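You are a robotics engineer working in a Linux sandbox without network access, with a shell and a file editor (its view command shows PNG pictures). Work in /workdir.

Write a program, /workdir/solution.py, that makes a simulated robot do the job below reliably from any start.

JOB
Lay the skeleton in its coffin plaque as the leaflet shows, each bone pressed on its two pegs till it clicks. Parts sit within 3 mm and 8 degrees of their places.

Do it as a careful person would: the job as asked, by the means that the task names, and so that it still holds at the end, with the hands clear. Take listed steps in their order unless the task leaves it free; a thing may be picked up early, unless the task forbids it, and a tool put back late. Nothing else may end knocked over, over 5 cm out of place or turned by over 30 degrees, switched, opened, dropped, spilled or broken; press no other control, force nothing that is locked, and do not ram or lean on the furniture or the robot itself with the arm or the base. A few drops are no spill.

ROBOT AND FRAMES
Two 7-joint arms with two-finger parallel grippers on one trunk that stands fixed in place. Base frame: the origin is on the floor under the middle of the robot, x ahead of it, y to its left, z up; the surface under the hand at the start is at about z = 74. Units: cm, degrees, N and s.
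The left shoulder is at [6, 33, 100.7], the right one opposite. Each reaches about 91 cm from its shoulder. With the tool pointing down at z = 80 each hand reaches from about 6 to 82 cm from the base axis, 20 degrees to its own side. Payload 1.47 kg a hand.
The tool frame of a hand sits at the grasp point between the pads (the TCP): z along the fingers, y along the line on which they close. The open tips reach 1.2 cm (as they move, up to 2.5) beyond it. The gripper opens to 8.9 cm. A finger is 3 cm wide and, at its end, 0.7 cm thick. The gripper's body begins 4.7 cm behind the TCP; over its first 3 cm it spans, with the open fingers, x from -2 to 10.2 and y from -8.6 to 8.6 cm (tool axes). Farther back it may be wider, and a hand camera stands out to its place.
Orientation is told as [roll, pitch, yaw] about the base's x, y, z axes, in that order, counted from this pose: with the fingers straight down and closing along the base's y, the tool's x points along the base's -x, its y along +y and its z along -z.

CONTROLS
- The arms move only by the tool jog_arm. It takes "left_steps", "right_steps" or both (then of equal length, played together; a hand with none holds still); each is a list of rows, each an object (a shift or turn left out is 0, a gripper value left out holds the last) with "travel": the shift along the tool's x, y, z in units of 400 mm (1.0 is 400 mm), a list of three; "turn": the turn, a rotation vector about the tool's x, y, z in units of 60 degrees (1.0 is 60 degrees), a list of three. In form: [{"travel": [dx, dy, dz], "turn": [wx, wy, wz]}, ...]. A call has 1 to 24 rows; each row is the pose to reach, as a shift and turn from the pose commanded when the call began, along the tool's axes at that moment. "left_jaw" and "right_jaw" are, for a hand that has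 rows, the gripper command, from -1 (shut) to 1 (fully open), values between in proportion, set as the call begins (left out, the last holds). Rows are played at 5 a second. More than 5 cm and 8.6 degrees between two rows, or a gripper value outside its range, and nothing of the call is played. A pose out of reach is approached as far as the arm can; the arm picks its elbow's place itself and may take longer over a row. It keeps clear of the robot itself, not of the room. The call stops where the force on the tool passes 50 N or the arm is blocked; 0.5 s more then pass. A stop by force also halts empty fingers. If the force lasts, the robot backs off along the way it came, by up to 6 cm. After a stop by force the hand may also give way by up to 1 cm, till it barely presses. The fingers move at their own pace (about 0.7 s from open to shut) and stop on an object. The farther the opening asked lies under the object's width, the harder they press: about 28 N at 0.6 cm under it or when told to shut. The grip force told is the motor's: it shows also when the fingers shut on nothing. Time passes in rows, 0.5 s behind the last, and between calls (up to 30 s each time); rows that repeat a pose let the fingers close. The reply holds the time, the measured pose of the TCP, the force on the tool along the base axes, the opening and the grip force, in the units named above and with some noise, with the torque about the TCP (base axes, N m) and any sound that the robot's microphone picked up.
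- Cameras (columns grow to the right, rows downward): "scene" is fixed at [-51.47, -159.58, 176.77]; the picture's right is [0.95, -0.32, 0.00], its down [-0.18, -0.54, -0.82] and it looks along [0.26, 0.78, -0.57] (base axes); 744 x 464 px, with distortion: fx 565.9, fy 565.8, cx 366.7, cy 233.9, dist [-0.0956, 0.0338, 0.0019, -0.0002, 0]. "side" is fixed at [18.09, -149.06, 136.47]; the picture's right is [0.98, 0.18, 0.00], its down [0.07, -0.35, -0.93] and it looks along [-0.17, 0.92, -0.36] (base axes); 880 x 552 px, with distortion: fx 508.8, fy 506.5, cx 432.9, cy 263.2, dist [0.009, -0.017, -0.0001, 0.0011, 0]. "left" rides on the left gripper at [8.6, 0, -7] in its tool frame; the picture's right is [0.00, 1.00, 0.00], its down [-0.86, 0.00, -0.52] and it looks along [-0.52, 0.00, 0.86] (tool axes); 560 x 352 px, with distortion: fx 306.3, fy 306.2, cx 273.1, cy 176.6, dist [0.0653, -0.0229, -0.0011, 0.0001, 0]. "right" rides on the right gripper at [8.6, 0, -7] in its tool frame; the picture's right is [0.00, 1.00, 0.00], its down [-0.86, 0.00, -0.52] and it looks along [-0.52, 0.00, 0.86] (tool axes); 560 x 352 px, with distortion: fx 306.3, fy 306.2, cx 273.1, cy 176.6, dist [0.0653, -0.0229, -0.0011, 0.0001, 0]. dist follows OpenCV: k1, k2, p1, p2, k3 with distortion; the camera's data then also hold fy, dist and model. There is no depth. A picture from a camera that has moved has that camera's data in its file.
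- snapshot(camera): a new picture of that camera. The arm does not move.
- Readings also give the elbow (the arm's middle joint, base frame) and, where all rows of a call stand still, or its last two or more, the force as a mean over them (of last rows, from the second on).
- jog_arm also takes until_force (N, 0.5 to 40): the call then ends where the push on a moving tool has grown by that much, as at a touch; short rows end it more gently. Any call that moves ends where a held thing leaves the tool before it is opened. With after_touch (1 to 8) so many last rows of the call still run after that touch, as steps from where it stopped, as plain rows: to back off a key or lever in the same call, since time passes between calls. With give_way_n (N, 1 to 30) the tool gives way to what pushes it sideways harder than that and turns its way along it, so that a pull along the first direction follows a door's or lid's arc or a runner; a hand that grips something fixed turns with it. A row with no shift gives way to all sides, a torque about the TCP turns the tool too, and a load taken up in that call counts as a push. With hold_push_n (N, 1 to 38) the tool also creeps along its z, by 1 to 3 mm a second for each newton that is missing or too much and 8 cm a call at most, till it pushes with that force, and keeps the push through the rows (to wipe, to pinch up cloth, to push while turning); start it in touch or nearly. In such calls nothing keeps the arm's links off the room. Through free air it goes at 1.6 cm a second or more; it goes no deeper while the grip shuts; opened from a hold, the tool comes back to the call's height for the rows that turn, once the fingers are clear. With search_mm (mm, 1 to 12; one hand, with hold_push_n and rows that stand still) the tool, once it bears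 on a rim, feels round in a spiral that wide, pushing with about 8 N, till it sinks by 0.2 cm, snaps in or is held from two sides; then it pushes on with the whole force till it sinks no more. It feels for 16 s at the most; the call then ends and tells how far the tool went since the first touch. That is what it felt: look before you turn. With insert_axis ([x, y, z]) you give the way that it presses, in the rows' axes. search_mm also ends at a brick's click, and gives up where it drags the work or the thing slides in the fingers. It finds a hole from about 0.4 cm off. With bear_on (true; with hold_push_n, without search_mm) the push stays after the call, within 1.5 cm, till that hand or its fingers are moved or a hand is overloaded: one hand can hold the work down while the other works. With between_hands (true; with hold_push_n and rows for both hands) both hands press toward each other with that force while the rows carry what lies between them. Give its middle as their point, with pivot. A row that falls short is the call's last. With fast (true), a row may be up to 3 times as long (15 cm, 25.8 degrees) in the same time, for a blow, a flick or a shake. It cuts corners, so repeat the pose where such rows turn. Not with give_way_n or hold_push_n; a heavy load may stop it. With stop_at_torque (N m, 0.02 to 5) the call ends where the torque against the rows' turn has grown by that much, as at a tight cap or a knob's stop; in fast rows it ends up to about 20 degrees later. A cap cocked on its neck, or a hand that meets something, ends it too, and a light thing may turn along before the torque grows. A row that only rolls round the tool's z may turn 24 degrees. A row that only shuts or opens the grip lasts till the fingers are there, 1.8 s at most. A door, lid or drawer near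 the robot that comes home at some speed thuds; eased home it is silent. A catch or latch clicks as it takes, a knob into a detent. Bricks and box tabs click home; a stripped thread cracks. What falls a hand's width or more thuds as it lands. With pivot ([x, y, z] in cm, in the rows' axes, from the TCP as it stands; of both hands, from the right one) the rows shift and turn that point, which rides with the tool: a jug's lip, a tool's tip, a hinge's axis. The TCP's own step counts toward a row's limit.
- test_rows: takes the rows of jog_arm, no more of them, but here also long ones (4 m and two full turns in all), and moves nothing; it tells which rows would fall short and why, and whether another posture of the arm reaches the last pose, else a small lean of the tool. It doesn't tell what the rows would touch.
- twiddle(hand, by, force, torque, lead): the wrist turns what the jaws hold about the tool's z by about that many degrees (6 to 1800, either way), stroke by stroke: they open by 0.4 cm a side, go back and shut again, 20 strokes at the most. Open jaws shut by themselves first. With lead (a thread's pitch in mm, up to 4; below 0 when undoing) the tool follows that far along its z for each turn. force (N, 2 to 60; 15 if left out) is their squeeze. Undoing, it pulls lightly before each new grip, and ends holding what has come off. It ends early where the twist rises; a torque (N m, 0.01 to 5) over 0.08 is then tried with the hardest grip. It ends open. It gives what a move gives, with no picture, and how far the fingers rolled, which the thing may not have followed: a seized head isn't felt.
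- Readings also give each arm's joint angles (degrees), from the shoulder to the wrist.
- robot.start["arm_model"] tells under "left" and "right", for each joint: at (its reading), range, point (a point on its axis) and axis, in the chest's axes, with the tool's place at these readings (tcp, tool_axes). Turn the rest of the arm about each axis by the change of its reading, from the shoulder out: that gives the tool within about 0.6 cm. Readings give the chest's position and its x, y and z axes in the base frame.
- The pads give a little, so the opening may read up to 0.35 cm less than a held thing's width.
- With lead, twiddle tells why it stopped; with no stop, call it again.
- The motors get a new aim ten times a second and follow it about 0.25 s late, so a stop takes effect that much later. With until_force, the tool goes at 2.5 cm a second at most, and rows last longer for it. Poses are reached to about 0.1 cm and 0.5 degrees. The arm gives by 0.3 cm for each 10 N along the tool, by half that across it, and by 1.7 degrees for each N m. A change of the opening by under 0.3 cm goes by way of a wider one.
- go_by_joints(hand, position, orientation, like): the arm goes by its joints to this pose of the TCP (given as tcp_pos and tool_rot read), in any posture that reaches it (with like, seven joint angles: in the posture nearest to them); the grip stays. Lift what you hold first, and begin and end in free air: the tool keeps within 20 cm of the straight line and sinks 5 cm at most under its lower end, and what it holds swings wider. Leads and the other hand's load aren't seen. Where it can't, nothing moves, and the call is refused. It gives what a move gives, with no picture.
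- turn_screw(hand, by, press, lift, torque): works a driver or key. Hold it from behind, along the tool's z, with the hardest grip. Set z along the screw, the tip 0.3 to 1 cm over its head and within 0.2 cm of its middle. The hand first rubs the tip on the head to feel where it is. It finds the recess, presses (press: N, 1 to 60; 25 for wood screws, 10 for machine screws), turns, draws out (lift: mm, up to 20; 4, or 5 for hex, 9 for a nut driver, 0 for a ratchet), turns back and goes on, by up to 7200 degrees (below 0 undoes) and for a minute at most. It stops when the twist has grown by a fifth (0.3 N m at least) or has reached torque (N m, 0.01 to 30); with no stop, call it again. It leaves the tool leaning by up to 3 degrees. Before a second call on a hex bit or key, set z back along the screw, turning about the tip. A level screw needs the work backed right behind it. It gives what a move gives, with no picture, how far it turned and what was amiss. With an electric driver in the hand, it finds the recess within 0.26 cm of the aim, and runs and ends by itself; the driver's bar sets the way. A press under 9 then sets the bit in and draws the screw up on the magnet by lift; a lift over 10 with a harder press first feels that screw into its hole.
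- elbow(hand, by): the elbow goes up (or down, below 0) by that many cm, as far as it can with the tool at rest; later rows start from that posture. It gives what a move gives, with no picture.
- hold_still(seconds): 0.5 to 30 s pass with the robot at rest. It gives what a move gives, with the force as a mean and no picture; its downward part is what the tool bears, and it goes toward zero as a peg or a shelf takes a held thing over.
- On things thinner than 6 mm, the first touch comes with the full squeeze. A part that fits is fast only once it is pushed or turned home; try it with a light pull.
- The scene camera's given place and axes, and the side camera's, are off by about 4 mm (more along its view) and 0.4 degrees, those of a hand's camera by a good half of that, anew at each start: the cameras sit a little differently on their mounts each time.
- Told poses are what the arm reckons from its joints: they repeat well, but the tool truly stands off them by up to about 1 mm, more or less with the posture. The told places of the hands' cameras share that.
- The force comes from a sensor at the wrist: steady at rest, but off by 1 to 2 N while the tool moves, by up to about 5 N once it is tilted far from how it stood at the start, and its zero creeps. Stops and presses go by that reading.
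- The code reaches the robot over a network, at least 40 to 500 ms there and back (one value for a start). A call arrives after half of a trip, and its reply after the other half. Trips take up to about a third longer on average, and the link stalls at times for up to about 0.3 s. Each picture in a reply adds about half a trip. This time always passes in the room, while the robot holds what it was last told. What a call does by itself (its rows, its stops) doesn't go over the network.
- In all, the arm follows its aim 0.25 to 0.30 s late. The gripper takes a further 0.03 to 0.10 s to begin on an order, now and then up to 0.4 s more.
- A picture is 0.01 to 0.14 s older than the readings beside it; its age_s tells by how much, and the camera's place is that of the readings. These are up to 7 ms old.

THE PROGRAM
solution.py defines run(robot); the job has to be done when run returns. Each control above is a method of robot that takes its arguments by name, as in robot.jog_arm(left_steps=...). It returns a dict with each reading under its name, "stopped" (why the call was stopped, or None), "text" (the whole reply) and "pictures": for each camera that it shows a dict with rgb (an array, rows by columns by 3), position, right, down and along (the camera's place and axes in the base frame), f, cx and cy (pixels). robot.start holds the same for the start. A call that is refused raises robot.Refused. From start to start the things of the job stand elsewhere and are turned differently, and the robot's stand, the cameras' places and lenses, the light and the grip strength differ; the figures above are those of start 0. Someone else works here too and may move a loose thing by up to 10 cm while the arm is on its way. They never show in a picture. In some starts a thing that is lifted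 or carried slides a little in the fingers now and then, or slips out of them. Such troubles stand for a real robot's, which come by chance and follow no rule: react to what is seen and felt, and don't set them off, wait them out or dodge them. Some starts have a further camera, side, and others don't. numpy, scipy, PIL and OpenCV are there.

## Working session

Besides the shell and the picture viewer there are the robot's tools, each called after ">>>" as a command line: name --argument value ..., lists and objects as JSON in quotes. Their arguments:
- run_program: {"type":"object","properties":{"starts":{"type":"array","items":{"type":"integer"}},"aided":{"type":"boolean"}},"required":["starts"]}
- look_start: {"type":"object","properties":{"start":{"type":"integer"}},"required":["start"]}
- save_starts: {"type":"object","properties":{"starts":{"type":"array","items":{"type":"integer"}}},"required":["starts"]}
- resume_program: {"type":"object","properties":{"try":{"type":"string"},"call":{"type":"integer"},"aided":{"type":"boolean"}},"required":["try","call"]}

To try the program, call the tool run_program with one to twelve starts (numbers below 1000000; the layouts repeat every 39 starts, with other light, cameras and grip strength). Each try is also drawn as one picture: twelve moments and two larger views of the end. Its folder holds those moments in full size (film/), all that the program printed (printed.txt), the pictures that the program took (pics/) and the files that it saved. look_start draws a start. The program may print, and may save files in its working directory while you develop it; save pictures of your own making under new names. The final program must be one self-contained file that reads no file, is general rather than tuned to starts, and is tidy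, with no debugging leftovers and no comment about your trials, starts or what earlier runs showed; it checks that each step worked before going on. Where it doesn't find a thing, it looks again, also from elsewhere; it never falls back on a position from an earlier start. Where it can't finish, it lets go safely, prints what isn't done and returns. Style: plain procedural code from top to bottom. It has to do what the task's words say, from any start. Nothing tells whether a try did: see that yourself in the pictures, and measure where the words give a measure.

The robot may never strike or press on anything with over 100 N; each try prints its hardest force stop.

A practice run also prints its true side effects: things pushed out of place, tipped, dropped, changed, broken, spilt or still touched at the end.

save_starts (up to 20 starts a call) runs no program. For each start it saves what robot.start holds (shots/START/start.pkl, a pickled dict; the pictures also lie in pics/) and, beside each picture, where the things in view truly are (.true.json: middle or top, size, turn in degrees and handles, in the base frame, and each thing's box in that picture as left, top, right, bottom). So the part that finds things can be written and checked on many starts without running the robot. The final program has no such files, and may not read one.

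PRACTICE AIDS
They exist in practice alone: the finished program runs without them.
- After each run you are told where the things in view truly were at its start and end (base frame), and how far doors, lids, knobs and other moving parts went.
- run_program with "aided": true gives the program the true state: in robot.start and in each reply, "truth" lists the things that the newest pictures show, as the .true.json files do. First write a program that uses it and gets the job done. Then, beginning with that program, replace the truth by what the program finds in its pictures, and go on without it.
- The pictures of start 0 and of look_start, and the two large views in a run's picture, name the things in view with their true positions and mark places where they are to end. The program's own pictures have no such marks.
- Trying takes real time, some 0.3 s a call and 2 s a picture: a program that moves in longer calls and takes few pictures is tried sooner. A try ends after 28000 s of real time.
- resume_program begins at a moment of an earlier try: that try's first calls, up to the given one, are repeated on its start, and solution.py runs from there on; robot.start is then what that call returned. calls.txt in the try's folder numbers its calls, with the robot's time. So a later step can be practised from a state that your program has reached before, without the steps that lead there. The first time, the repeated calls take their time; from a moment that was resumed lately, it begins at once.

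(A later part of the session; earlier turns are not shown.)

```bash
cd /workdir; for s in 2 6 7 9 16 18; do echo START $s; grep -v "close look [a-z]\|touch True\|pegs [0-9]\|posture" runs/010_start$s/log.txt | sed 's/ slot=\[[a-z ]*,/ /; s/the commanded pose is now the measured one//g' | cut -c1-190 | awk '/hover/&&!/moved \[-?0.0[0-9]?, -?0.0[0-9]?\]/{print} /DROP|NOTE|travel|LOST|REFUSED|not|False/{print} /pressed/&&!/snap/{print}'; done
```

```text
START 2
#95 NOTE jog_arm [stopped in row 1 (right hand): the held thing left the tool; ]
#106 travel short right 0 [51.97, -0.71, 80.96, 35.09, 60.0] True [51.96, -0.66, 80.96, 35.21, 60.0] None [-20.30,34.40,52.40,131.20,-168.70,33.80,143.40]
#120 DROP thigh [59.83, 4.81, 75.5] 270 10 55 [105,110,112,114,116,118,120] [[[61.20,6.00,76.10],-161.00,15]]
#136 travel short right 0 [54.87, -9.82, 80.96, 25.38, 60.0] True [54.9, -9.82, 81.01, 25.31, 59.8] None [92.90,40.20,-62.30,136.20,166.70,37.00,-133.50]
#150 DROP thigh [63.55, -5.7, 75.5] 0 10 55 [135,140,142,144,146,148,150] [[[63.40,-2.10,76.90],-179.00,0]]
#172 travel short right 0 [52.3, 0.17, 86.51, 35.62, -5.0] True [52.08, -0.91, 86.73, -38.86, -4.8] None [26.60,76.00,58.70,20.20,128.70,-93.00,-97.20]
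#173 travel short right 1 [52.3, 0.17, 86.51, 35.62, -5.0] True [52.07, -0.92, 86.77, -35.17, -4.7] None [23.00,74.50,63.50,27.80,125.10,-91.90,-97.10]
#181 DROP shin [51.58, -0.35, 75.5] 270 40 -30 [165,167,169,171,177,179,181] [[[50.90,-0.10,76.30],-20.00,133]]
#201 travel short right 0 [54.07, -8.39, 86.51, -56.95, -5.0] True [54.16, -8.27, 86.56, -56.68, -4.5] None [12.80,57.80,32.80,52.20,156.50,-76.30,-85.50]
#211 DROP foot [53.59, -7.64, 75.5] 0 10 -25 [196,198,200,205,207,209,211] [[[57.50,-10.50,74.50],-156.00,180]]
#227 travel short left 0 [41.81, 14.2, 85.48, -27.7, 25.0] True [41.85, 14.24, 85.44, -27.98, 24.9] None [-147.10,11.40,173.50,161.40,-4.50,4.90,2.70]
#241 DROP forearm [46.0, 12.0, 75.5] 180 10 70 [231,None,233,235,237,239,241] [[[47.00,5.10,75.10],-178.00,157]]
#268 DROP hand [52.0, -16.0, 75.5] 90 10 10 [256,258,260,262,264,266,268] [[[51.80,-15.60,74.50],132.00,0]]
START 6
#103 DROP pelvis [64.45, 5.38, 75.5] 90 10 70 [91,93,95,97,99,101,103] []
#123 travel short right 0 [58.43, -6.63, 86.51, -57.43, -5.0] True [55.88, -4.45, 84.98, -52.07, 15.2] None [32.10,73.20,27.20,24.40,138.80,-86.40,-83.70]
#124 travel short right 1 [58.43, -6.63, 86.51, -57.43, -5.0] True [55.92, -4.53, 85.09, -52.53, 14.2] None [30.90,72.40,29.30,26.00,137.90,-86.00,-82.90]
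#125 REFUSED go_by_joints it found no way there; nothing moved
#126 travel short right 2 [58.43, -6.63, 86.51, -57.43, -5.0] True [56.99, -9.5, 87.92, -52.64, -4.2] None [15.50,73.40,56.20,23.60,131.40,-92.40,-92.30]
#127 travel short right 0 [58.74, -5.47, 86.51, 27.57, -5.0] True [56.93, -9.45, 88.01, -51.14, -4.3] None [15.10,73.20,56.90,24.50,130.90,-92.30,-93.30]
#128 travel short right 1 [58.74, -5.47, 86.51, 27.57, -5.0] True [56.83, -9.37, 87.98, -49.24, -4.3] None [14.90,73.10,57.20,25.10,130.70,-92.30,-94.80]
#129 REFUSED go_by_joints it found no way there; nothing moved
#130 travel short right 2 [58.74, -5.47, 86.51, 27.57, -5.0] True [56.03, -10.48, 88.4, 23.79, -3.5] None [15.20,72.90,58.70,26.70,126.20,-95.70,-166.00]
#131 travel short right 0 [57.6, -5.06, 86.51, 112.57, -5.0] True [56.01, -10.05, 88.34, 31.42, -3.1] None [16.90,73.30,57.60,24.70,125.90,-95.90,-173.80]
#132 travel short right 1 [57.6, -5.06, 86.51, 112.57, -5.0] True [55.89, -9.7, 88.08, 39.09, -2.5] None [12.30,70.70,60.50,35.50,125.10,-92.50,-176.50]
#133 REFUSED go_by_joints it found no way there; nothing moved
#134 travel short right 2 [57.6, -5.06, 86.51, 112.57, -5.0] True [49.44, -21.8, 92.63, 60.4, -0.2] None [-31.30,69.00,96.60,94.70,111.30,-94.70,-174.90]
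#135 travel short right 0 [59.14, -14.9, 81.78, 97.57, 55.0] True [49.76, -21.43, 92.06, 62.39, 3.0] None [-32.60,73.20,100.30,96.90,107.60,-94.90,-175.30]
#136 travel short right 1 [59.14, -14.9, 81.78, 97.57, 55.0] True [49.92, -21.23, 91.71, 62.89, 4.5] None [-33.20,75.20,101.80,98.00,106.00,-94.70,-175.20]
#137 REFUSED go_by_joints it found no way there; nothing moved
#138 NOTE jog_arm [the right forearm leant on something, up to 44 N,stops so far: 1,stopped in row 10 (right hand): the arm was blocked (forearm on something outside); ]
#138 travel short right 2 [59.14, -14.9, 81.78, 97.57, 55.0] True [51.23, -26.35, 89.46, 57.2, 34.0] stopped in row 10 (right hand): the arm was blocked (forearm on something outside);  [-57
#138 DROP thigh [57.95, -5.88, 75.5] 180 10 70 [118,120,122,None,None,None,None] []
#139 NOTE jog_arm [the right forearm leant on something, up to 7 N,stops so far: 1]
#139 travel short right 0 [66.43, -17.65, 81.97, 28.87, 10.0] True [65.73, -18.05, 82.28, 29.72, 11.1] None [-2.50,83.20,89.80,36.70,93.50,-84.30,-175.40]
#140 NOTE jog_arm [stops so far: 1]
#140 travel short right 1 [66.43, -17.65, 81.97, 28.87, 10.0] True [65.73, -18.07, 82.24, 29.72, 11.1] None [-2.60,83.20,89.80,36.70,93.40,-84.30,-175.40]
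#141 NOTE jog_arm [stops so far: 1]
#142 NOTE go_by_joints [stops so far: 1]
#143 NOTE jog_arm [stops so far: 1]
#145 NOTE jog_arm [stops so far: 1]
#146 NOTE jog_arm [stops so far: 1]
#147 NOTE jog_arm [stops so far: 1]
#148 NOTE jog_arm [stops so far: 1]
#150 NOTE jog_arm [stops so far: 1]
#151 NOTE jog_arm [stops so far: 1]
#152 NOTE jog_arm [stops so far: 1]
#153 NOTE jog_arm [stops so far: 1]
#155 NOTE jog_arm [stops so far: 1]
#156 NOTE jog_arm [stops so far: 1]
#157 NOTE jog_arm [stops so far: 1]
#158 NOTE jog_arm [stops so far: 1]
#159 NOTE jog_arm [stops so far: 1]
#160 NOTE jog_arm [stops so far: 1]
#161 NOTE jog_arm [stops so far: 1]
#163 NOTE jog_arm [stops so far: 1]
#165 NOTE jog_arm [stops so far: 1]
#167 NOTE jog_arm [stops so far: 1]
#169 NOTE jog_arm [stops so far: 1]
#171 NOTE jog_arm [stops so far: 1]
#171 travel short right 0 [48.79, -6.61, 86.51, 115.65, -5.0] True [49.26, -6.8, 86.47, 66.22, -4.9] None [0.30,74.00,84.30,71.40,107.10,-94.80,-175.30]
#172 NOTE jog_arm [stops so far: 1]
#172 travel short right 1 [48.79, -6.61, 86.51, 115.65, -5.0] True [49.19, -6.91, 86.48, 66.72, -5.0] None [0.00,73.90,84.30,71.90,107.20,-94.70,-175.50]
#173 NOTE jog_arm [stops so far: 1]
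#174 NOTE go_by_joints [stops so far: 1]
#175 NOTE jog_arm [stops so far: 1]
#177 NOTE jog_arm [stops so far: 1]
#178 DROP shin [49.18, -7.41, 75.5] 270 10 -25 [162,164,166,168,170,176,178] [[[50.10,-12.10,74.90],-28.00,90]]
#179 NOTE jog_arm [stops so far: 1]
#181 NOTE jog_arm [stops so far: 1]
#182 NOTE jog_arm [stops so far: 1]
#183 NOTE jog_arm [stops so far: 1]
#184 NOTE jog_arm [stops so far: 1]
#186 NOTE jog_arm [stops so far: 1]
#187 NOTE jog_arm [stops so far: 1]
#187 travel short right 0 [53.85, 1.09, 83.2, -35.92, -40.0] True [48.6, 2.62, 82.07, -27.4, -9.8] None [24.20,82.80,81.50,30.20,110.70,-93.40,-98.10]
#188 NOTE jog_arm [stops so far: 1]
#188 travel short right 1 [53.85, 1.09, 83.2, -35.92, -40.0] True [48.71, 2.48, 82.26, -27.94, -10.3] None [24.50,83.00,81.90,28.60,110.70,-93.70,-98.70]
#189 NOTE jog_arm [stops so far: 1]
#189 REFUSED go_by_joints it found no way there; nothing moved
#190 NOTE jog_arm [stops so far: 1]
#190 travel short right 2 [53.85, 1.09, 83.2, -35.92, -40.0] True [49.87, -11.38, 87.95, -25.51, -27.0] None [6.30,67.90,40.60,40.90,164.80,-94.80,-123.50]
#191 NOTE jog_arm [stops so far: 1]
#191 REFUSED go_by_joints it found no way there; nothing moved
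#192 NOTE jog_arm [stops so far: 1]
#193 NOTE jog_arm [stops so far: 1]
#194 NOTE jog_arm [stops so far: 1]
#195 NOTE jog_arm [stops so far: 1]
#196 NOTE jog_arm [stops so far: 1]
#198 NOTE jog_arm [stops so far: 1]
#198 travel short right 0 [46.02, -4.48, 80.96, 35.47, 60.0] True [46.12, -4.51, 80.92, 35.59, 60.3] None [98.90,23.80,-58.80,145.90,173.30,38.80,-153.80]
#199 NOTE jog_arm [stops so far: 1]
#200 NOTE go_by_joints [stops so far: 1]
#201 NOTE jog_arm [stops so far: 1]
#203 NOTE jog_arm [stops so far: 1]
#205 NOTE jog_arm [stops so far: 1]
#205 travel short right 0 [54.42, 0.41, 86.51, -49.53, -5.0] True [51.24, 2.57, 84.7, -43.47, 17.8] None [42.50,72.40,19.80,26.00,143.20,-84.60,-83.40]
#206 NOTE jog_arm [stops so far: 1]
#206 travel short right 1 [54.42, 0.41, 86.51, -49.53, -5.0] True [51.51, 2.18, 84.86, -43.92, 14.8] None [40.30,72.10,22.60,25.90,143.50,-84.80,-84.50]
#207 NOTE jog_arm [stops so far: 1]
#208 NOTE go_by_joints [stops so far: 1]
#209 NOTE jog_arm [stops so far: 1]
#211 NOTE jog_arm [stops so far: 1]
#213 NOTE jog_arm [stops so far: 1]
#215 NOTE jog_arm [stops so far: 1]
#216 DROP thigh [53.85, 1.09, 75.5] 90 40 -40 [197,202,204,210,212,214,216] []
#217 NOTE jog_arm [stops so far: 1]
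#218 NOTE go_by_joints [stops so far: 1]
#219 NOTE jog_arm [stops so far: 1]
#221 NOTE jog_arm [stops so far: 1]
#222 NOTE jog_arm [stops so far: 1]
#223 NOTE jog_arm [stops so far: 1]
#224 NOTE jog_arm [stops so far: 1]
#226 NOTE jog_arm [stops so far: 1]
#227 NOTE jog_arm [stops so far: 1]
#228 NOTE jog_arm [stops so far: 1]
#229 NOTE jog_arm [stops so far: 1]
#230 NOTE jog_arm [stops so far: 1]
#231 NOTE jog_arm [stops so far: 1]
#232 NOTE jog_arm [stops so far: 1]
#233 NOTE jog_arm [stops so far: 1]
#235 NOTE jog_arm [stops so far: 1]
#235 travel short left 0 [34.81, -11.91, 80.96, -57.32, 60.0] True [34.85, -11.91, 80.93, -57.16, 60.1] None [8.50,25.10,45.90,136.90,-173.00,35.00,156.30]
#236 NOTE jog_arm [stops so far: 1]
#237 NOTE go_by_joints [stops so far: 1]
#238 NOTE jog_arm [stops so far: 1]
#238 travel short left 1 [34.81, -11.91, 80.96, -57.32, 60.0] True [34.65, -11.94, 80.92, -57.2, 60.1] None [-46.90,-49.80,112.00,138.70,165.20,40.30,-121.60]
#239 NOTE jog_arm [stops so far: 1]
#240 NOTE go_by_joints [stops so far: 1]
#241 NOTE jog_arm [stops so far: 1]
#241 travel short left 2 [34.81, -11.91, 80.96, -57.32, 60.0] True [34.73, -11.84, 80.86, -57.43, 59.9] None [-47.20,-49.70,112.10,138.80,164.80,40.50,-121.70]
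#242 NOTE jog_arm [stops so far: 1]
#243 NOTE go_by_joints [stops so far: 1]
#244 NOTE jog_arm [stops so far: 1]
#246 NOTE jog_arm [stops so far: 1]
#248 NOTE jog_arm [stops so far: 1]
#250 NOTE jog_arm [stops so far: 1]
#252 NOTE jog_arm [stops so far: 1]
#252 travel short left 0 [31.13, -22.0, 81.78, 12.68, 55.0] True [34.48, -21.19, 83.4, 18.01, 34.7] None [105.50,45.30,-41.90,93.50,-8.20,50.70,96.30]
#253 NOTE jog_arm [stops so far: 1]
#253 travel short left 1 [31.13, -22.0, 81.78, 12.68, 55.0] True [34.47, -21.2, 83.4, 18.01, 34.6] None [105.50,45.30,-41.80,93.50,-8.20,50.70,96.30]
#254 NOTE jog_arm [stops so far: 1]
#255 NOTE go_by_joints [stops so far: 1]
#256 NOTE jog_arm [stops so far: 1]
#256 travel short left 2 [31.13, -22.0, 81.78, 12.68, 55.0] True [32.48, -13.39, 84.05, 11.1, 48.2] None [42.70,30.00,38.80,114.30,-74.60,71.90,135.40]
#256 DROP upper arm [40.0, -20.0, 75.5] 0 10 55 [234,None,245,247,249,251,None] []
#257 NOTE jog_arm [stops so far: 1]
#258 NOTE go_by_joints [stops so far: 1]
#259 NOTE jog_arm [stops so far: 1]
#261 NOTE jog_arm [stops so far: 1]
#262 NOTE jog_arm [stops so far: 1]
#263 NOTE jog_arm [stops so far: 1]
#264 NOTE jog_arm [stops so far: 1]
#266 NOTE jog_arm [stops so far: 1]
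#267 NOTE jog_arm [stops so far: 1]
#268 NOTE jog_arm [the right forearm leant on something, up to 12 N,stops so far: 1]
#269 NOTE jog_arm [the right forearm leant on something, up to 13 N,stops so far: 1]
#270 NOTE jog_arm [the right forearm leant on something, up to 8 N,stops so far: 1]
#271 NOTE jog_arm [stops so far: 1]
#272 NOTE jog_arm [stops so far: 1]
#272 travel short right 0 [36.29, -8.95, 85.48, 38.45, 25.0] True [36.27, -9.01, 85.5, 38.69, 25.2] None [-137.40,15.30,174.10,165.10,-6.00,4.90,3.90]
#273 NOTE jog_arm [stops so far: 1]
#274 NOTE go_by_joints [stops so far: 1]
#275 NOTE jog_arm [stops so far: 1]
#277 NOTE jog_arm [stops so far: 1]
#279 NOTE jog_arm [stops so far: 1]
#281 NOTE jog_arm [stops so far: 1]
#283 NOTE jog_arm [stops so far: 1]
#285 NOTE jog_arm [stops so far: 1]
#286 DROP hand [40.0, -6.0, 75.5] 180 10 70 [276,None,278,280,282,284,286] [[[37.80,-1.30,74.50],-154.00,0]]
#287 NOTE jog_arm [stops so far: 1]
#288 NOTE go_by_joints [stops so far: 1]
START 7
#149 close look: not there thigh [42.0, -8.0, 75.16] [[thigh,0.93]]
#159 pegs not seen [4.0]
#165 pressed [-0.04, 0.03, 0.36, -0.13, -0.21] [-1.00,-0.20,-0.40]  1.44
#201 travel short left 0 [51.47, -0.26, 86.51, -36.19, -5.0] True [50.54, -0.3, 86.52, -92.94, -4.9] None [46.20,75.00,-56.90,23.80,-130.60,-92.90,113.30]
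#202 travel short left 1 [51.47, -0.26, 86.51, -36.19, -5.0] True [50.54, -0.3, 86.69, -89.67, -4.7] None [47.90,74.90,-62.70,26.80,-125.50,-93.20,114.50]
#210 DROP shin [50.75, 0.27, 75.5] 180 40 -30 [194,196,198,200,206,208,210] [[[49.80,3.70,76.20],-9.00,37]]
#230 travel short left 0 [57.32, 5.37, 86.51, -112.42, -5.0] True [57.59, 7.92, 85.32, -108.73, 10.3] None [28.90,75.10,-51.10,24.80,-120.90,-90.10,80.90]
#231 travel short left 1 [57.32, 5.37, 86.51, -112.42, -5.0] True [57.38, 7.59, 85.65, -108.91, 8.3] None [28.90,77.60,-61.10,19.50,-112.80,-92.90,83.30]
#241 DROP hand [57.66, 6.2, 75.5] 270 10 -25 [225,227,229,235,237,239,241] [[[60.20,12.60,75.00],-128.00,90]]
#259 travel short right 0 [50.3, -6.79, 80.96, 30.61, 60.0] True [50.29, -6.79, 80.91, 30.66, 59.9] None [-64.50,-63.00,107.30,143.50,163.40,45.60,-105.90]
#273 DROP forearm [58.57, -1.9, 75.5] 90 40 -30 [258,263,265,267,269,271,273] [[[58.80,-5.10,75.70],86.00,180]]
#294 travel short right 0 [38.07, -8.18, 80.96, 37.73, 60.0] True [38.09, -8.17, 80.98, 37.94, 60.0] None [162.00,-58.80,-126.80,166.00,6.70,-85.20,-47.50]
#296 travel short right 1 [38.07, -8.18, 80.96, 37.73, 60.0] False [39.98, -42.04, 100.01, -0.08, 5.1] None [-40.00,-30.40,20.50,139.00,13.40,65.70,-26.80]
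#298 travel short right 2 [38.07, -8.18, 80.96, 37.73, 60.0] False [40.02, -41.95, 100.01, 0.01, 5.1] None [-39.90,-30.40,20.50,138.90,13.40,65.60,-26.70]
#310 DROP forearm [45.67, -2.3, 75.5] 270 10 10 [293,None,302,304,306,308,310] [[[44.50,-2.40,75.40],-87.00,90]]
START 9
#76 close look: not there pelvis [65.61, -23.66, 75.07] [[forearm,0.92]]
#201 travel short right 0 [46.46, 0.3, 86.51, 123.48, -5.0] True [47.03, 0.06, 86.44, 66.83, -4.7] None [14.30,73.90,79.70,58.60,109.10,-94.60,-175.40]
#202 travel short right 1 [46.46, 0.3, 86.51, 123.48, -5.0] True [46.92, -0.03, 86.49, 67.33, -4.7] None [13.90,73.60,79.70,59.60,109.20,-94.40,-175.30]
#208 DROP foot [46.96, -0.45, 75.5] 90 40 -30 [192,194,196,198,200,206,208] [[[41.10,0.50,74.50],102.00,0]]
#225 travel short right 0 [47.06, -7.57, 80.96, 31.78, 60.0] True [47.11, -7.62, 80.93, 31.5, 60.1] None [113.90,42.30,-71.50,148.30,169.20,41.70,-129.90]
#232 travel short right 0 [55.75, -3.22, 86.51, -53.22, -5.0] True [53.68, -1.52, 85.28, -49.4, 11.1] None [34.40,71.70,23.40,25.40,146.70,-85.60,-85.40]
#233 travel short right 1 [55.75, -3.22, 86.51, -53.22, -5.0] True [53.96, -1.87, 85.44, -49.76, 8.6] None [30.40,71.80,36.60,27.30,136.80,-86.50,-83.40]
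#243 DROP foot [55.22, -2.51, 75.5] 0 40 -30 [224,229,231,237,239,241,243] [[[55.70,-0.90,75.70],-42.00,180]]
#272 DROP upper arm [62.0, 0.82, 75.5] 270 10 10 [260,262,264,266,268,270,272] [[[61.60,1.90,76.10],-23.00,90]]
#288 travel short left 0 [43.52, -3.02, 80.96, -43.83, 60.0] True [43.5, -3.0, 80.91, -43.67, 59.9] None [-20.90,31.90,59.70,140.20,-169.60,37.40,143.60]
#291 travel short left 1 [43.52, -3.02, 80.96, -43.83, 60.0] True [43.54, -3.08, 80.95, -43.69, 59.9] None [-64.80,-39.10,115.20,140.40,167.80,38.40,-134.30]
#294 travel short left 2 [43.52, -3.02, 80.96, -43.83, 60.0] True [43.48, -2.98, 80.82, -43.75, 59.8] None [-65.60,-38.20,115.80,140.60,168.20,38.50,-135.40]
#306 DROP forearm [50.45, -9.67, 75.5] 180 40 -40 [287,None,298,300,302,304,306] [[[49.30,-10.30,76.10],-95.00,90]]
#332 travel short left 0 [29.08, -21.75, 81.78, 11.12, 55.0] True [32.72, -20.93, 83.54, 16.85, 32.3] None [48.00,40.20,34.00,92.50,-58.80,69.80,123.20]
#333 travel short left 1 [29.08, -21.75, 81.78, 11.12, 55.0] True [32.71, -20.93, 83.56, 16.85, 32.3] None [48.00,40.10,34.10,92.50,-58.80,69.80,123.10]
#336 travel short left 2 [29.08, -21.75, 81.78, 11.12, 55.0] True [30.58, -13.24, 84.24, 9.75, 48.2] None [-49.10,-37.90,121.60,121.10,-27.20,38.80,110.70]
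#336 DROP hand [38.0, -20.0, 75.5] 90 10 55 [321,323,325,327,329,331,None] []
#352 travel short left 0 [40.07, -10.44, 80.96, -51.89, 60.0] True [40.11, -10.43, 80.93, -51.9, 59.9] None [-47.20,-69.70,107.60,136.40,160.70,45.50,-98.80]
#355 travel short left 1 [40.07, -10.44, 80.96, -51.89, 60.0] True [40.01, -10.32, 80.83, -51.98, 59.9] None [-56.70,-49.20,114.40,134.90,164.40,38.90,-123.00]
#358 travel short left 2 [40.07, -10.44, 80.96, -51.89, 60.0] True [39.88, -10.36, 80.81, -51.99, 60.0] None [-56.60,-48.90,114.40,135.10,164.40,39.20,-123.00]
#369 travel short left 0 [37.36, -20.83, 81.78, 18.11, 55.0] True [38.69, -20.45, 82.39, 20.53, 46.7] None [106.50,54.20,-46.60,89.60,-13.40,51.50,102.90]
#370 travel short left 1 [37.36, -20.83, 81.78, 18.11, 55.0] True [38.66, -20.47, 82.38, 19.93, 47.1] None [107.00,54.10,-46.90,90.30,-13.90,50.60,103.20]
#373 travel short left 2 [37.36, -20.83, 81.78, 18.11, 55.0] True [37.74, -16.09, 83.05, 17.01, 51.0] None [50.80,38.70,28.30,100.10,-73.90,75.10,133.30]
#373 DROP forearm [46.0, -18.0, 75.5] 0 10 -25 [351,None,362,364,366,368,None] [[[39.70,-16.50,74.50],14.00,0]]
START 16
#74 NOTE jog_arm [stopped in row 18 (right hand): the held thing left the tool; ]
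#165 DROP shin [69.55, -3.57, 75.5] 180 10 55 [153,155,157,159,161,163,165] [[[70.90,-0.80,76.90],140.00,0]]
#187 travel short right 0 [51.48, -0.65, 86.51, 35.42, -5.0] True [51.3, -1.35, 86.54, -10.82, -4.8] None [24.40,74.50,59.00,26.70,128.50,-93.30,-121.90]
#188 travel short right 1 [51.48, -0.65, 86.51, 35.42, -5.0] True [51.39, -1.3, 86.77, -7.35, -4.5] None [24.10,74.20,59.70,27.20,127.90,-93.20,-125.10]
#196 DROP hand [50.76, -1.16, 75.5] 90 40 -30 [180,182,184,186,192,194,196] []
#225 DROP upper arm [60.84, -1.63, 75.5] 180 10 70 [213,215,217,219,221,223,225] [[[61.30,-6.30,75.70],17.00,0]]
#236 travel short right 0 [67.67, 3.73, 83.2, 57.71, 70.0] True [67.76, 3.73, 83.18, 57.67, 69.9] None [-22.90,83.40,68.30,76.10,-176.40,-7.40,96.10]
#237 REFUSED go_by_joints it found no way there; nothing moved
#251 travel short right 0 [69.37, -5.21, 81.78, 100.78, 55.0] True [69.33, -5.24, 81.85, 100.84, 54.8] None [-155.10,-63.70,147.70,62.50,83.70,87.60,-123.00]
#255 DROP foot [67.67, 3.73, 75.5] 180 10 70 [244,246,248,None,250,None,255] []
#282 DROP forearm [50.0, 16.0, 75.5] 270 10 10 [270,272,274,276,278,280,282] [[[49.80,16.10,74.50],10.00,0]]
#298 travel short right 0 [38.31, -6.97, 85.48, 38.85, 25.0] True [38.27, -6.9, 85.51, 38.8, 25.0] None [50.40,5.50,-12.70,128.80,-175.80,-20.90,175.60]
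#312 DROP upper arm [42.0, -4.0, 75.5] 90 10 55 [302,None,304,306,308,310,312] [[[43.70,-7.90,74.90],45.00,90]]
START 18
#153 DROP shin [60.39, -3.62, 75.5] 0 10 10 [141,143,145,147,149,151,153] [[[60.90,-3.60,76.90],84.00,0]]
#175 travel short left 0 [51.25, -3.58, 86.51, -123.08, -5.0] True [52.06, -0.93, 85.19, -118.96, 11.0] None [41.60,76.40,-63.10,28.20,-109.20,-92.50,78.10]
#176 travel short left 1 [51.25, -3.58, 86.51, -123.08, -5.0] True [51.76, -1.27, 85.39, -119.52, 8.8] None [41.50,77.10,-64.10,24.50,-110.00,-93.00,80.40]
#186 DROP shin [51.73, -2.84, 75.5] 270 10 -25 [170,172,174,180,182,184,186] []
#205 travel short right 0 [46.85, -14.63, 80.96, 24.21, 60.0] True [46.81, -14.63, 80.99, 24.49, 60.0] None [-52.80,19.50,70.80,154.40,-175.40,40.40,156.50]
#219 DROP forearm [55.61, -10.69, 75.5] 90 10 55 [204,209,211,213,215,217,219] [[[56.10,-9.00,76.20],-107.00,39]]
#235 travel short right 0 [59.62, -7.23, 80.96, 25.67, 60.0] True [59.63, -7.19, 80.91, 25.67, 60.0] None [90.50,52.60,-62.50,125.60,161.30,36.40,-118.90]
#249 DROP hand [68.27, -3.07, 75.5] 270 10 10 [234,239,241,243,245,247,249] [[[67.50,-2.20,76.20],38.00,90]]
#274 DROP forearm [42.0, -2.0, 75.5] 0 40 -30 [264,None,266,268,270,272,274] [[[42.70,3.30,74.50],54.00,180]]
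#299 DROP upper arm [46.0, -20.0, 75.5] 270 10 -25 [289,None,291,293,295,297,299] [[[40.50,-18.20,74.50],162.00,180]]
```

```bash
cd /workdir && t(){ awk -v a=$2 -v b=$3 '$1>=a&&$1<=b' runs/010_start$1/trace.txt | sed 's/stopped in row/SR/; s/jog_arm //; s/the force on the tool changed.*/force/; s/; the commanded.*//' | cut -c1-190; }; l(){ awk -v a=$2 -v b=$3 '{n=substr($1,2)+0} n>=a&&n<=b' runs/010_start$1/log.txt | grep -v NOTE| cut -c1-150; }; echo S2; t 2 91 103; l 2 85 103; echo S16; t 16 71 78; l 16 65 92; echo S6; t 6 262 272; echo S7; l 7 157 172
```

```text
S2
91 t=210.7 r [36.56, -25.06, 81.77] [0.0, 10.2, -179.6] w=6.25 F=[-0.2, 0.1, 0.3] q=[-1, -20, 20, 168, 9, 21, 10]  
93 t=213.2 r [39.55, -25.05, 77.98] [0.1, 9.9, -179.8] w=6.25 F=[-0.1, 0.0, -0.1] q=[-10, -4, 24, 163, -4, 11, 18]  
94 t=216.5 r [39.56, -24.9, 76.26] [0.0, 9.9, -179.7] w=6.25 F=[-1.6, 0.3, 4.5] q=[-13, 1, 24, 162, -18, 8, 28] SR 14 (right hand): force
95 t=217.3 r [39.59, -24.88, 76.42] [0.0, 9.8, -179.7] w=6.25 F=[-0.1, 0.3, -0.1] q=[-13, 1, 25, 162, -16, 8, 27] SR 1 (right hand): the held thing left the tool
96 t=218.9 r [39.6, -24.8, 76.48] [0.0, 9.8, -179.7] w=5.0 F=[-1.9, -0.7, 5.6] q=[-13, 0, 25, 162, -15, 8, 26]  
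98 t=219.9 r [39.54, -25.12, 79.87] [0.0, 9.8, -179.7] w=5.0 F=[0.0, 0.3, 0.2] q=[-10, -9, 25, 162, 4, 16, 12]  
99 t=222.9 r [59.72, 4.94, 83.27] [0.0, 55.1, -149.3] w=5.0 F=[-0.3, -0.8, 0.2] q=[-6, 41, 44, 109, -143, 23, 122]  
100 t=223.8 r [59.85, 4.79, 81.24] [0.1, 55.1, -149.2] w=5.0 F=[-0.4, -0.3, 0.2] q=[-6, 44, 44, 108, -146, 25, 123]  
101 t=225.0 r [59.85, 4.77, 81.24] [0.1, 55.1, -149.2] w=7.51 F=[-0.6, -0.6, 0.3] q=[-6, 44, 44, 108, -146, 25, 123]  
102 t=226.0 r [59.79, 4.76, 86.18] [0.1, 55.0, -149.2] w=7.51 F=[-0.9, -0.9, 0.2] q=[-7, 38, 44, 109, -138, 20, 118]  
103 t=227.3 r [59.83, 4.85, 86.19] [0.1, 55.0, -149.2] w=0.0 F=[-0.4, -0.9, 0.2] q=[-7, 38, 44, 109, -138, 20, 118]  
#88 pressed [-0.06, 0.08, -0.03, -0.28, -0.01] [-0.40,-0.20,0.80] snap 5.40
#92 close look thigh 0.89 [39.51, -24.99] 0.45 was [39.58, -25.0]
#94 touch True 74.00
#97 gripped thigh like 0.91 moved [-0.02, 0.02] 0.32 w 5.00 true [[0.01,0.06,0.05,-1,0]]
S16
71 t=182.3 r [47.05, -32.35, 76.75] [0.0, 6.0, -107.2] w=4.39 F=[0.3, -0.4, -0.5] q=[-20, 12, 19, 143, 5, 25, -79]  
73 t=184.0 r [47.12, -32.26, 80.03] [0.0, 6.0, -107.2] w=4.39 F=[0.3, -0.2, -0.1] q=[-20, 6, 20, 142, 8, 30, -80]  
74 t=188.2 r [46.08, -12.11, 79.82] [0.0, 6.1, 140.1] w=0.0 F=[0.1, -0.1, -0.4] q=[14, 12, 14, 134, -16, 33, 82] SR 18 (right hand): the held thing left the tool
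75 t=191.3 r [41.86, -14.34, 91.89] [-0.1, 25.0, -152.4] w=0.0 F=[0.8, -0.5, -0.2] q=[28, -23, -1, 158, 0, 20, 0]  
77 t=198.6 r [46.78, -20.08, 82.03] [0.0, 17.9, -99.0] w=5.44 F=[0.4, -0.1, 0.5] q=[52, 5, -40, 141, 38, 34, -99]  
#67 close look skull 0.91 [47.04, -32.49] 72.61 was [47.12, -32.52]
#69 touch True 74.03
#72 gripped skull like 0.87 moved [0.03, 0.04] -0.10 w 4.39 true [[0.04,0.03,0.02,0,0]]
#76 PLAN skull hand=right turn=0 lean=18 slot=[skull,[0,10.60]] cost=11.24 flip=0 [47.1, -17.47] t 191.30
#78 close look skull 0.95 [47.07, -17.5] -9.15 was [47.1, -17.47]
#80 touch True 74.02
#83 gripped skull like 0.87 moved [-0.02, -0.03] 0.42 w 4.20 true [[-0.01,0.02,0.03,0,0]]
#86 hover skull like 0.92 moved [0.0, 0.0] -0.04 w 4.20 true [[0.01,-0.00,0.00,0,0]]
#86 pegs 8 [0.01, 0.01] 0.04 [63.94, -1.02] -89.88
#90 pressed [0.03, 0.01, 0.1, 0.02, 0.05] [0.80,-0.30,0.40] snap 4.20
#92 PLAN pelvis hand=right turn=0 lean=10 slot=[pelvis,[0,1.29]] cost=2.80 flip=0 [54.29, -26.47] t 223.40
S6
262 t=609.1 r [68.08, -28.38, 76.7] [0.0, 10.2, -157.4] w=3.4 F=[-0.3, -0.4, 0.1] q=[-19, 42, 25, 100, -23, 34, -5] SR 14 (right hand): force
263 t=610.1 r [68.09, -28.38, 77.01] [0.2, 9.8, -157.4] w=3.4 F=[-0.5, -0.3, -0.2] q=[-19, 42, 25, 100, -23, 35, -5]  
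264 t=611.6 r [68.09, -28.37, 77.01] [0.1, 9.8, -157.6] w=2.2 F=[-0.5, -0.5, -0.2] q=[-19, 41, 25, 100, -23, 35, -5]  
266 t=613.4 r [68.04, -28.34, 80.28] [-0.1, 10.1, -157.6] w=2.2 F=[-0.4, -0.4, -0.3] q=[-20, 38, 27, 100, -21, 38, -6]  
267 t=617.6 r [39.97, -5.98, 83.12] [-0.2, 70.0, -65.5] w=2.2 F=[-0.2, 0.8, -0.1] q=[-65, 86, 74, 132, -22, 46, -91]  
268 t=618.6 r [40.1, -5.92, 81.33] [0.3, 69.9, -65.2] w=2.2 F=[-0.2, 0.8, 0.2] q=[-64, 87, 72, 131, -23, 45, -92]  
269 t=620.1 r [40.04, -5.96, 81.29] [0.9, 69.8, -64.7] w=4.67 F=[-0.4, 1.0, -0.1] q=[-64, 87, 72, 131, -23, 44, -93]  
270 t=621.3 r [40.02, -6.0, 86.15] [-1.0, 70.0, -66.6] w=4.67 F=[-0.2, 0.8, 0.2] q=[-66, 84, 78, 133, -20, 46, -88]  
271 t=622.4 r [40.03, -5.99, 86.14] [-1.0, 70.1, -66.5] w=0.0 F=[-0.2, 1.0, 0.1] q=[-66, 84, 78, 133, -20, 47, -88]  
272 t=626.0 r [36.27, -9.01, 85.5] [-0.2, 25.2, -141.4] w=0.0 F=[-0.8, -0.6, -0.1] q=[-137, 15, 174, 165, -6, 5, 4]  
S7
#159 hover thigh like 0.90 moved [-0.01, -0.02] 0.33 w 1.44 true [[0.45,-1.34,-2.01,5,0],[0.45,-0.04,0.09,0,1]]
#159 pegs not seen [4.0]
#163 hover thigh like 0.92 moved [0.0, -0.0] 0.13 w 1.44 true [[0.51,0.05,0.10,0,1]]
#163 pegs 13 [0.01, 0.01] 0.02 [59.08, 1.62] -84.71
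#165 pressed [-0.04, 0.03, 0.36, -0.13, -0.21] [-1.00,-0.20,-0.40]  1.44
#168 hover thigh like 0.91 moved [-0.0, -0.0] -0.03 w 1.41 true [[0.47,0.07,0.15,-1,2]]
#168 pegs 10 [0.0, 0.04] 0.02 [59.08, 1.63] -84.68
#170 pressed [-0.09, 0.0, -0.17, -0.14, -0.21] [-2.60,0.90,0.10] snap 1.41
```

```bash
cd /workdir; ls; wc -l src/*; cat build.py; cat src/a_model.py
```

```text
ba.py
build.py
drop_test.py
evalb.py
evalheld.py
evalp.py
evalplan.py
fix3.npy
lib0.py
m2.py
pics
reach.py
runs
sheet.py
shots
show.py
solution.py
src
src_v1
start0
stats.py
tm.py
v
vis0.py
  122 src/a_model.py
  344 src/b_vision.py
  215 src/c_motion.py
  458 src/d_task.py
   43 src/z_dev.py
 1182 total
import sys,glob
dev=len(sys.argv)<2 or sys.argv[1]!='final'
s=''.join(open(f).read() for f in sorted(glob.glob('src/[a-y]_*.py')))
if dev: s+=open('src/z_dev.py').read()
else: s=''.join(l for l in s.splitlines(True) if not l.rstrip().endswith('# dev'))
open('solution.py','w').write(s); compile(s,'solution.py','exec'); print(len(s.splitlines()),'lines')
"""Lay the flat skeleton in its coffin plaque, bone by bone in the leaflet's order.

Lengths are in cm and angles in degrees. A part's own frame has x to its right and y toward the
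skeleton's head. A tool pose is [x, y, z, azimuth, lean]: the camera side of the hand faces the
azimuth, and the fingers lean that way from the vertical.
"""
from functools import lru_cache

import cv2
import numpy as np
from scipy import ndimage
from scipy.optimize import least_squares
from scipy.spatial.transform import Rotation

# ------------------------------------------------------------------------------------ the kit

BONE_THICKNESS = 1.1
HOLE_RADIUS = 0.23
PLAQUE_THICKNESS = 1.2
PEG_HEIGHT = 0.8
PEG_MIDDLE = PLAQUE_THICKNESS + 0.44
PURPLE_FACE = np.array([(4.25, 13.6), (8.3, 6.1), (4.6, -13.6), (-4.6, -13.6), (-8.3, 6.1), (-4.25, 13.6)])
LEAFLET_SLOPE = 1.8


def oval(x, y, half_width, half_height):
    angles = np.linspace(0, 2 * np.pi, 48, endpoint=False)
    return list(zip(x + half_width * np.cos(angles), y + half_height * np.sin(angles)))


def long_bone(length, slit, waist):
    knob, hole = length / 2 - 0.55, length / 2 - 0.8
    reach = hole - (0.58 if slit > 0.1 else 0.6)
    return dict(face=[(0.55, [(0.4, knob)]), (0.55, [(0.4, -knob)]),
                      (0, [(0, knob), (0.62, knob), (0.62, -knob), (0, -knob)])],
                marks=[(slit, [(0, reach), (0, -reach)])],
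                holes=[(0, hole), (0, -hole)], size=(1.9, length), waist=waist, reversible=True)


# Faces and printed marks are lists of (rounding, points) and are mirrored in x. "waist" is the y at
# which the fingers bear on the bone.
BONES = {
    "ribcage": dict(
        face=[(0.15, [(0, 2.45), (1.88, 2.45), (2.26, 1.33), (2.26, -0.33), (1.72, -1.8), (0.65, -1.56), (0, -1.56)]),
              (0.15, [(0, -1.5), (0.56, -1.5), (0.46, -2.45), (0, -2.45)])],
        marks=[(0.115, stroke) for y, tip in ((1.8, 1.84), (1.0, 2.05), (0.21, 2.05), (-0.58, 1.84))
               for stroke in ([(0.5, y), (1.24, y + 0.08)], [(1.24, y + 0.08), (tip, y - 0.24)])],
        holes=[(0, 1.9), (0, -1.2)], size=(4.8, 5.2), waist=0.3, reversible=False),
    "skull": dict(
        face=[(0, oval(0, 0.37, 2.1, 1.83)), (0.3, [(0, 0), (0.95, 0), (0.95, -1.9), (0, -1.9)])],
        marks=[(0.16, [p, q]) for p, q in zip(oval(0.9, 0.3, 0.45, 0.45), np.roll(oval(0.9, 0.3, 0.45, 0.45), 1, 0))]
        + [(0, [(0, -0.42), (0.3, -1.0), (0, -1.0)]), (0.04, [(0, -1.6), (1.0, -1.6)]),
           (0.04, [(0.235, -1.3), (0.235, -1.9)]), (0.04, [(0.7, -1.3), (0.7, -1.9)])],
        holes=[(0.9, 0.3), (-0.9, 0.3)], size=(4.2, 4.4), waist=0.37, reversible=False),
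    "pelvis": dict(
        face=[(0.15, [(0, 0.65), (1.02, 0.76), (2.0, 1.22), (2.55, 0.95), (2.55, -0.08), (1.6, -0.74),
                      (0.98, -1.21), (0, -0.85)])],
        marks=[(0, oval(0.8, -0.49, 0.29, 0.4))],
        holes=[(1.8, 0.41), (-1.8, 0.41)], size=(5.4, 2.7), waist=0.35, reversible=False),
    "thigh": long_bone(5.0, 0.045, -1.15),
    "shin": long_bone(4.2, 0.15, -1.35),
    "foot": dict(
        face=[(0.7, [(0, 0.7)]), (0, [(0, 0.8), (0.69, 0.8), (1.0, -1.0), (0, -1.0)]),
              (0.35, [(0.66, -1.05)]), (0.35, [(0, -1.05)])],
        marks=[(0.035, [(0.33, -0.7), (0.33, -1.2)])],
        holes=[(0, 0.8), (0, -0.4)], size=(2.0, 2.8), waist=-0.9, reversible=False),
    "upper arm": long_bone(3.7, 0.045, -1.3),
    "forearm": long_bone(3.1, 0.15, -1.1),
    "hand": dict(
        face=[(0.4, [(0, 1.03), (0.55, 1.03), (0.55, 0), (0, 0)]), (0.22, [(0.73, 0.3), (0.9, -0.66)]),
              (0.23, [(0.38, 0), (0.46, -1.06)]), (0.23, [(0, 0), (0, -1.16)])],
        marks=[(0.035, [(0.59, -0.15), (0.68, -0.8)]), (0.035, [(0.2, -0.42), (0.23, -1.1)])],
        holes=[(0, 0.9), (0, 0.0)], size=(2.2, 2.8), waist=-0.55, reversible=False),
}

# The leaflet's steps 2 to 10: a bone and the places of its middle on the plaque.
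STEPS = [("ribcage", [(0, 5.5)]), ("skull", [(0, 10.6)]), ("pelvis", [(0, 1.29)]),
         ("thigh", [(-1.9, -2.8), (1.9, -2.8)]), ("shin", [(-1.9, -7.7), (1.9, -7.7)]),
         ("foot", [(-1.9, -11.5), (1.9, -11.5)]), ("upper arm", [(-5.3, 5.7), (5.3, 5.7)]),
         ("forearm", [(-5.3, 2.0), (5.3, 2.0)]), ("hand", [(-5.3, -1.35), (5.3, -1.35)])]
SLOTS = [(kind, place) for kind, places in STEPS for place in places]

# ---------------------------------------------------------------------------------- geometry


def wrap(angle):
    return (angle + 180) % 360 - 180


def heading(angle):
    return np.array([np.cos(np.radians(angle)), np.sin(np.radians(angle)), 0.0])


def frame_of(position, axes):
    frame = np.eye(4)
    frame[:3, :3], frame[:3, 3] = axes, position
    return frame


def flat_frame(x, y, z, yaw):
    return frame_of([x, y, z], np.column_stack([heading(yaw), heading(yaw + 90), [0, 0, 1]]))


def nudged(frame, change):
    """The frame after a shift and a turn (a rotation vector in degrees) along its own axes."""
    return frame @ frame_of(change[:3], Rotation.from_rotvec(change[3:], degrees=True).as_matrix())


def yaw_of(frame):
    return np.degrees(np.arctan2(frame[1, 0], frame[0, 0]))


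def place(frame, points):
    """Points of a frame (with two or three coordinates) in the frame that it is given in."""
    points = np.asarray(points, float)
    return points @ frame[:3, :points.shape[-1]].T + frame[:3, 3]


def pegs_of(slot):
    kind, middle = slot
    return np.add(BONES[kind]["holes"], middle)
```

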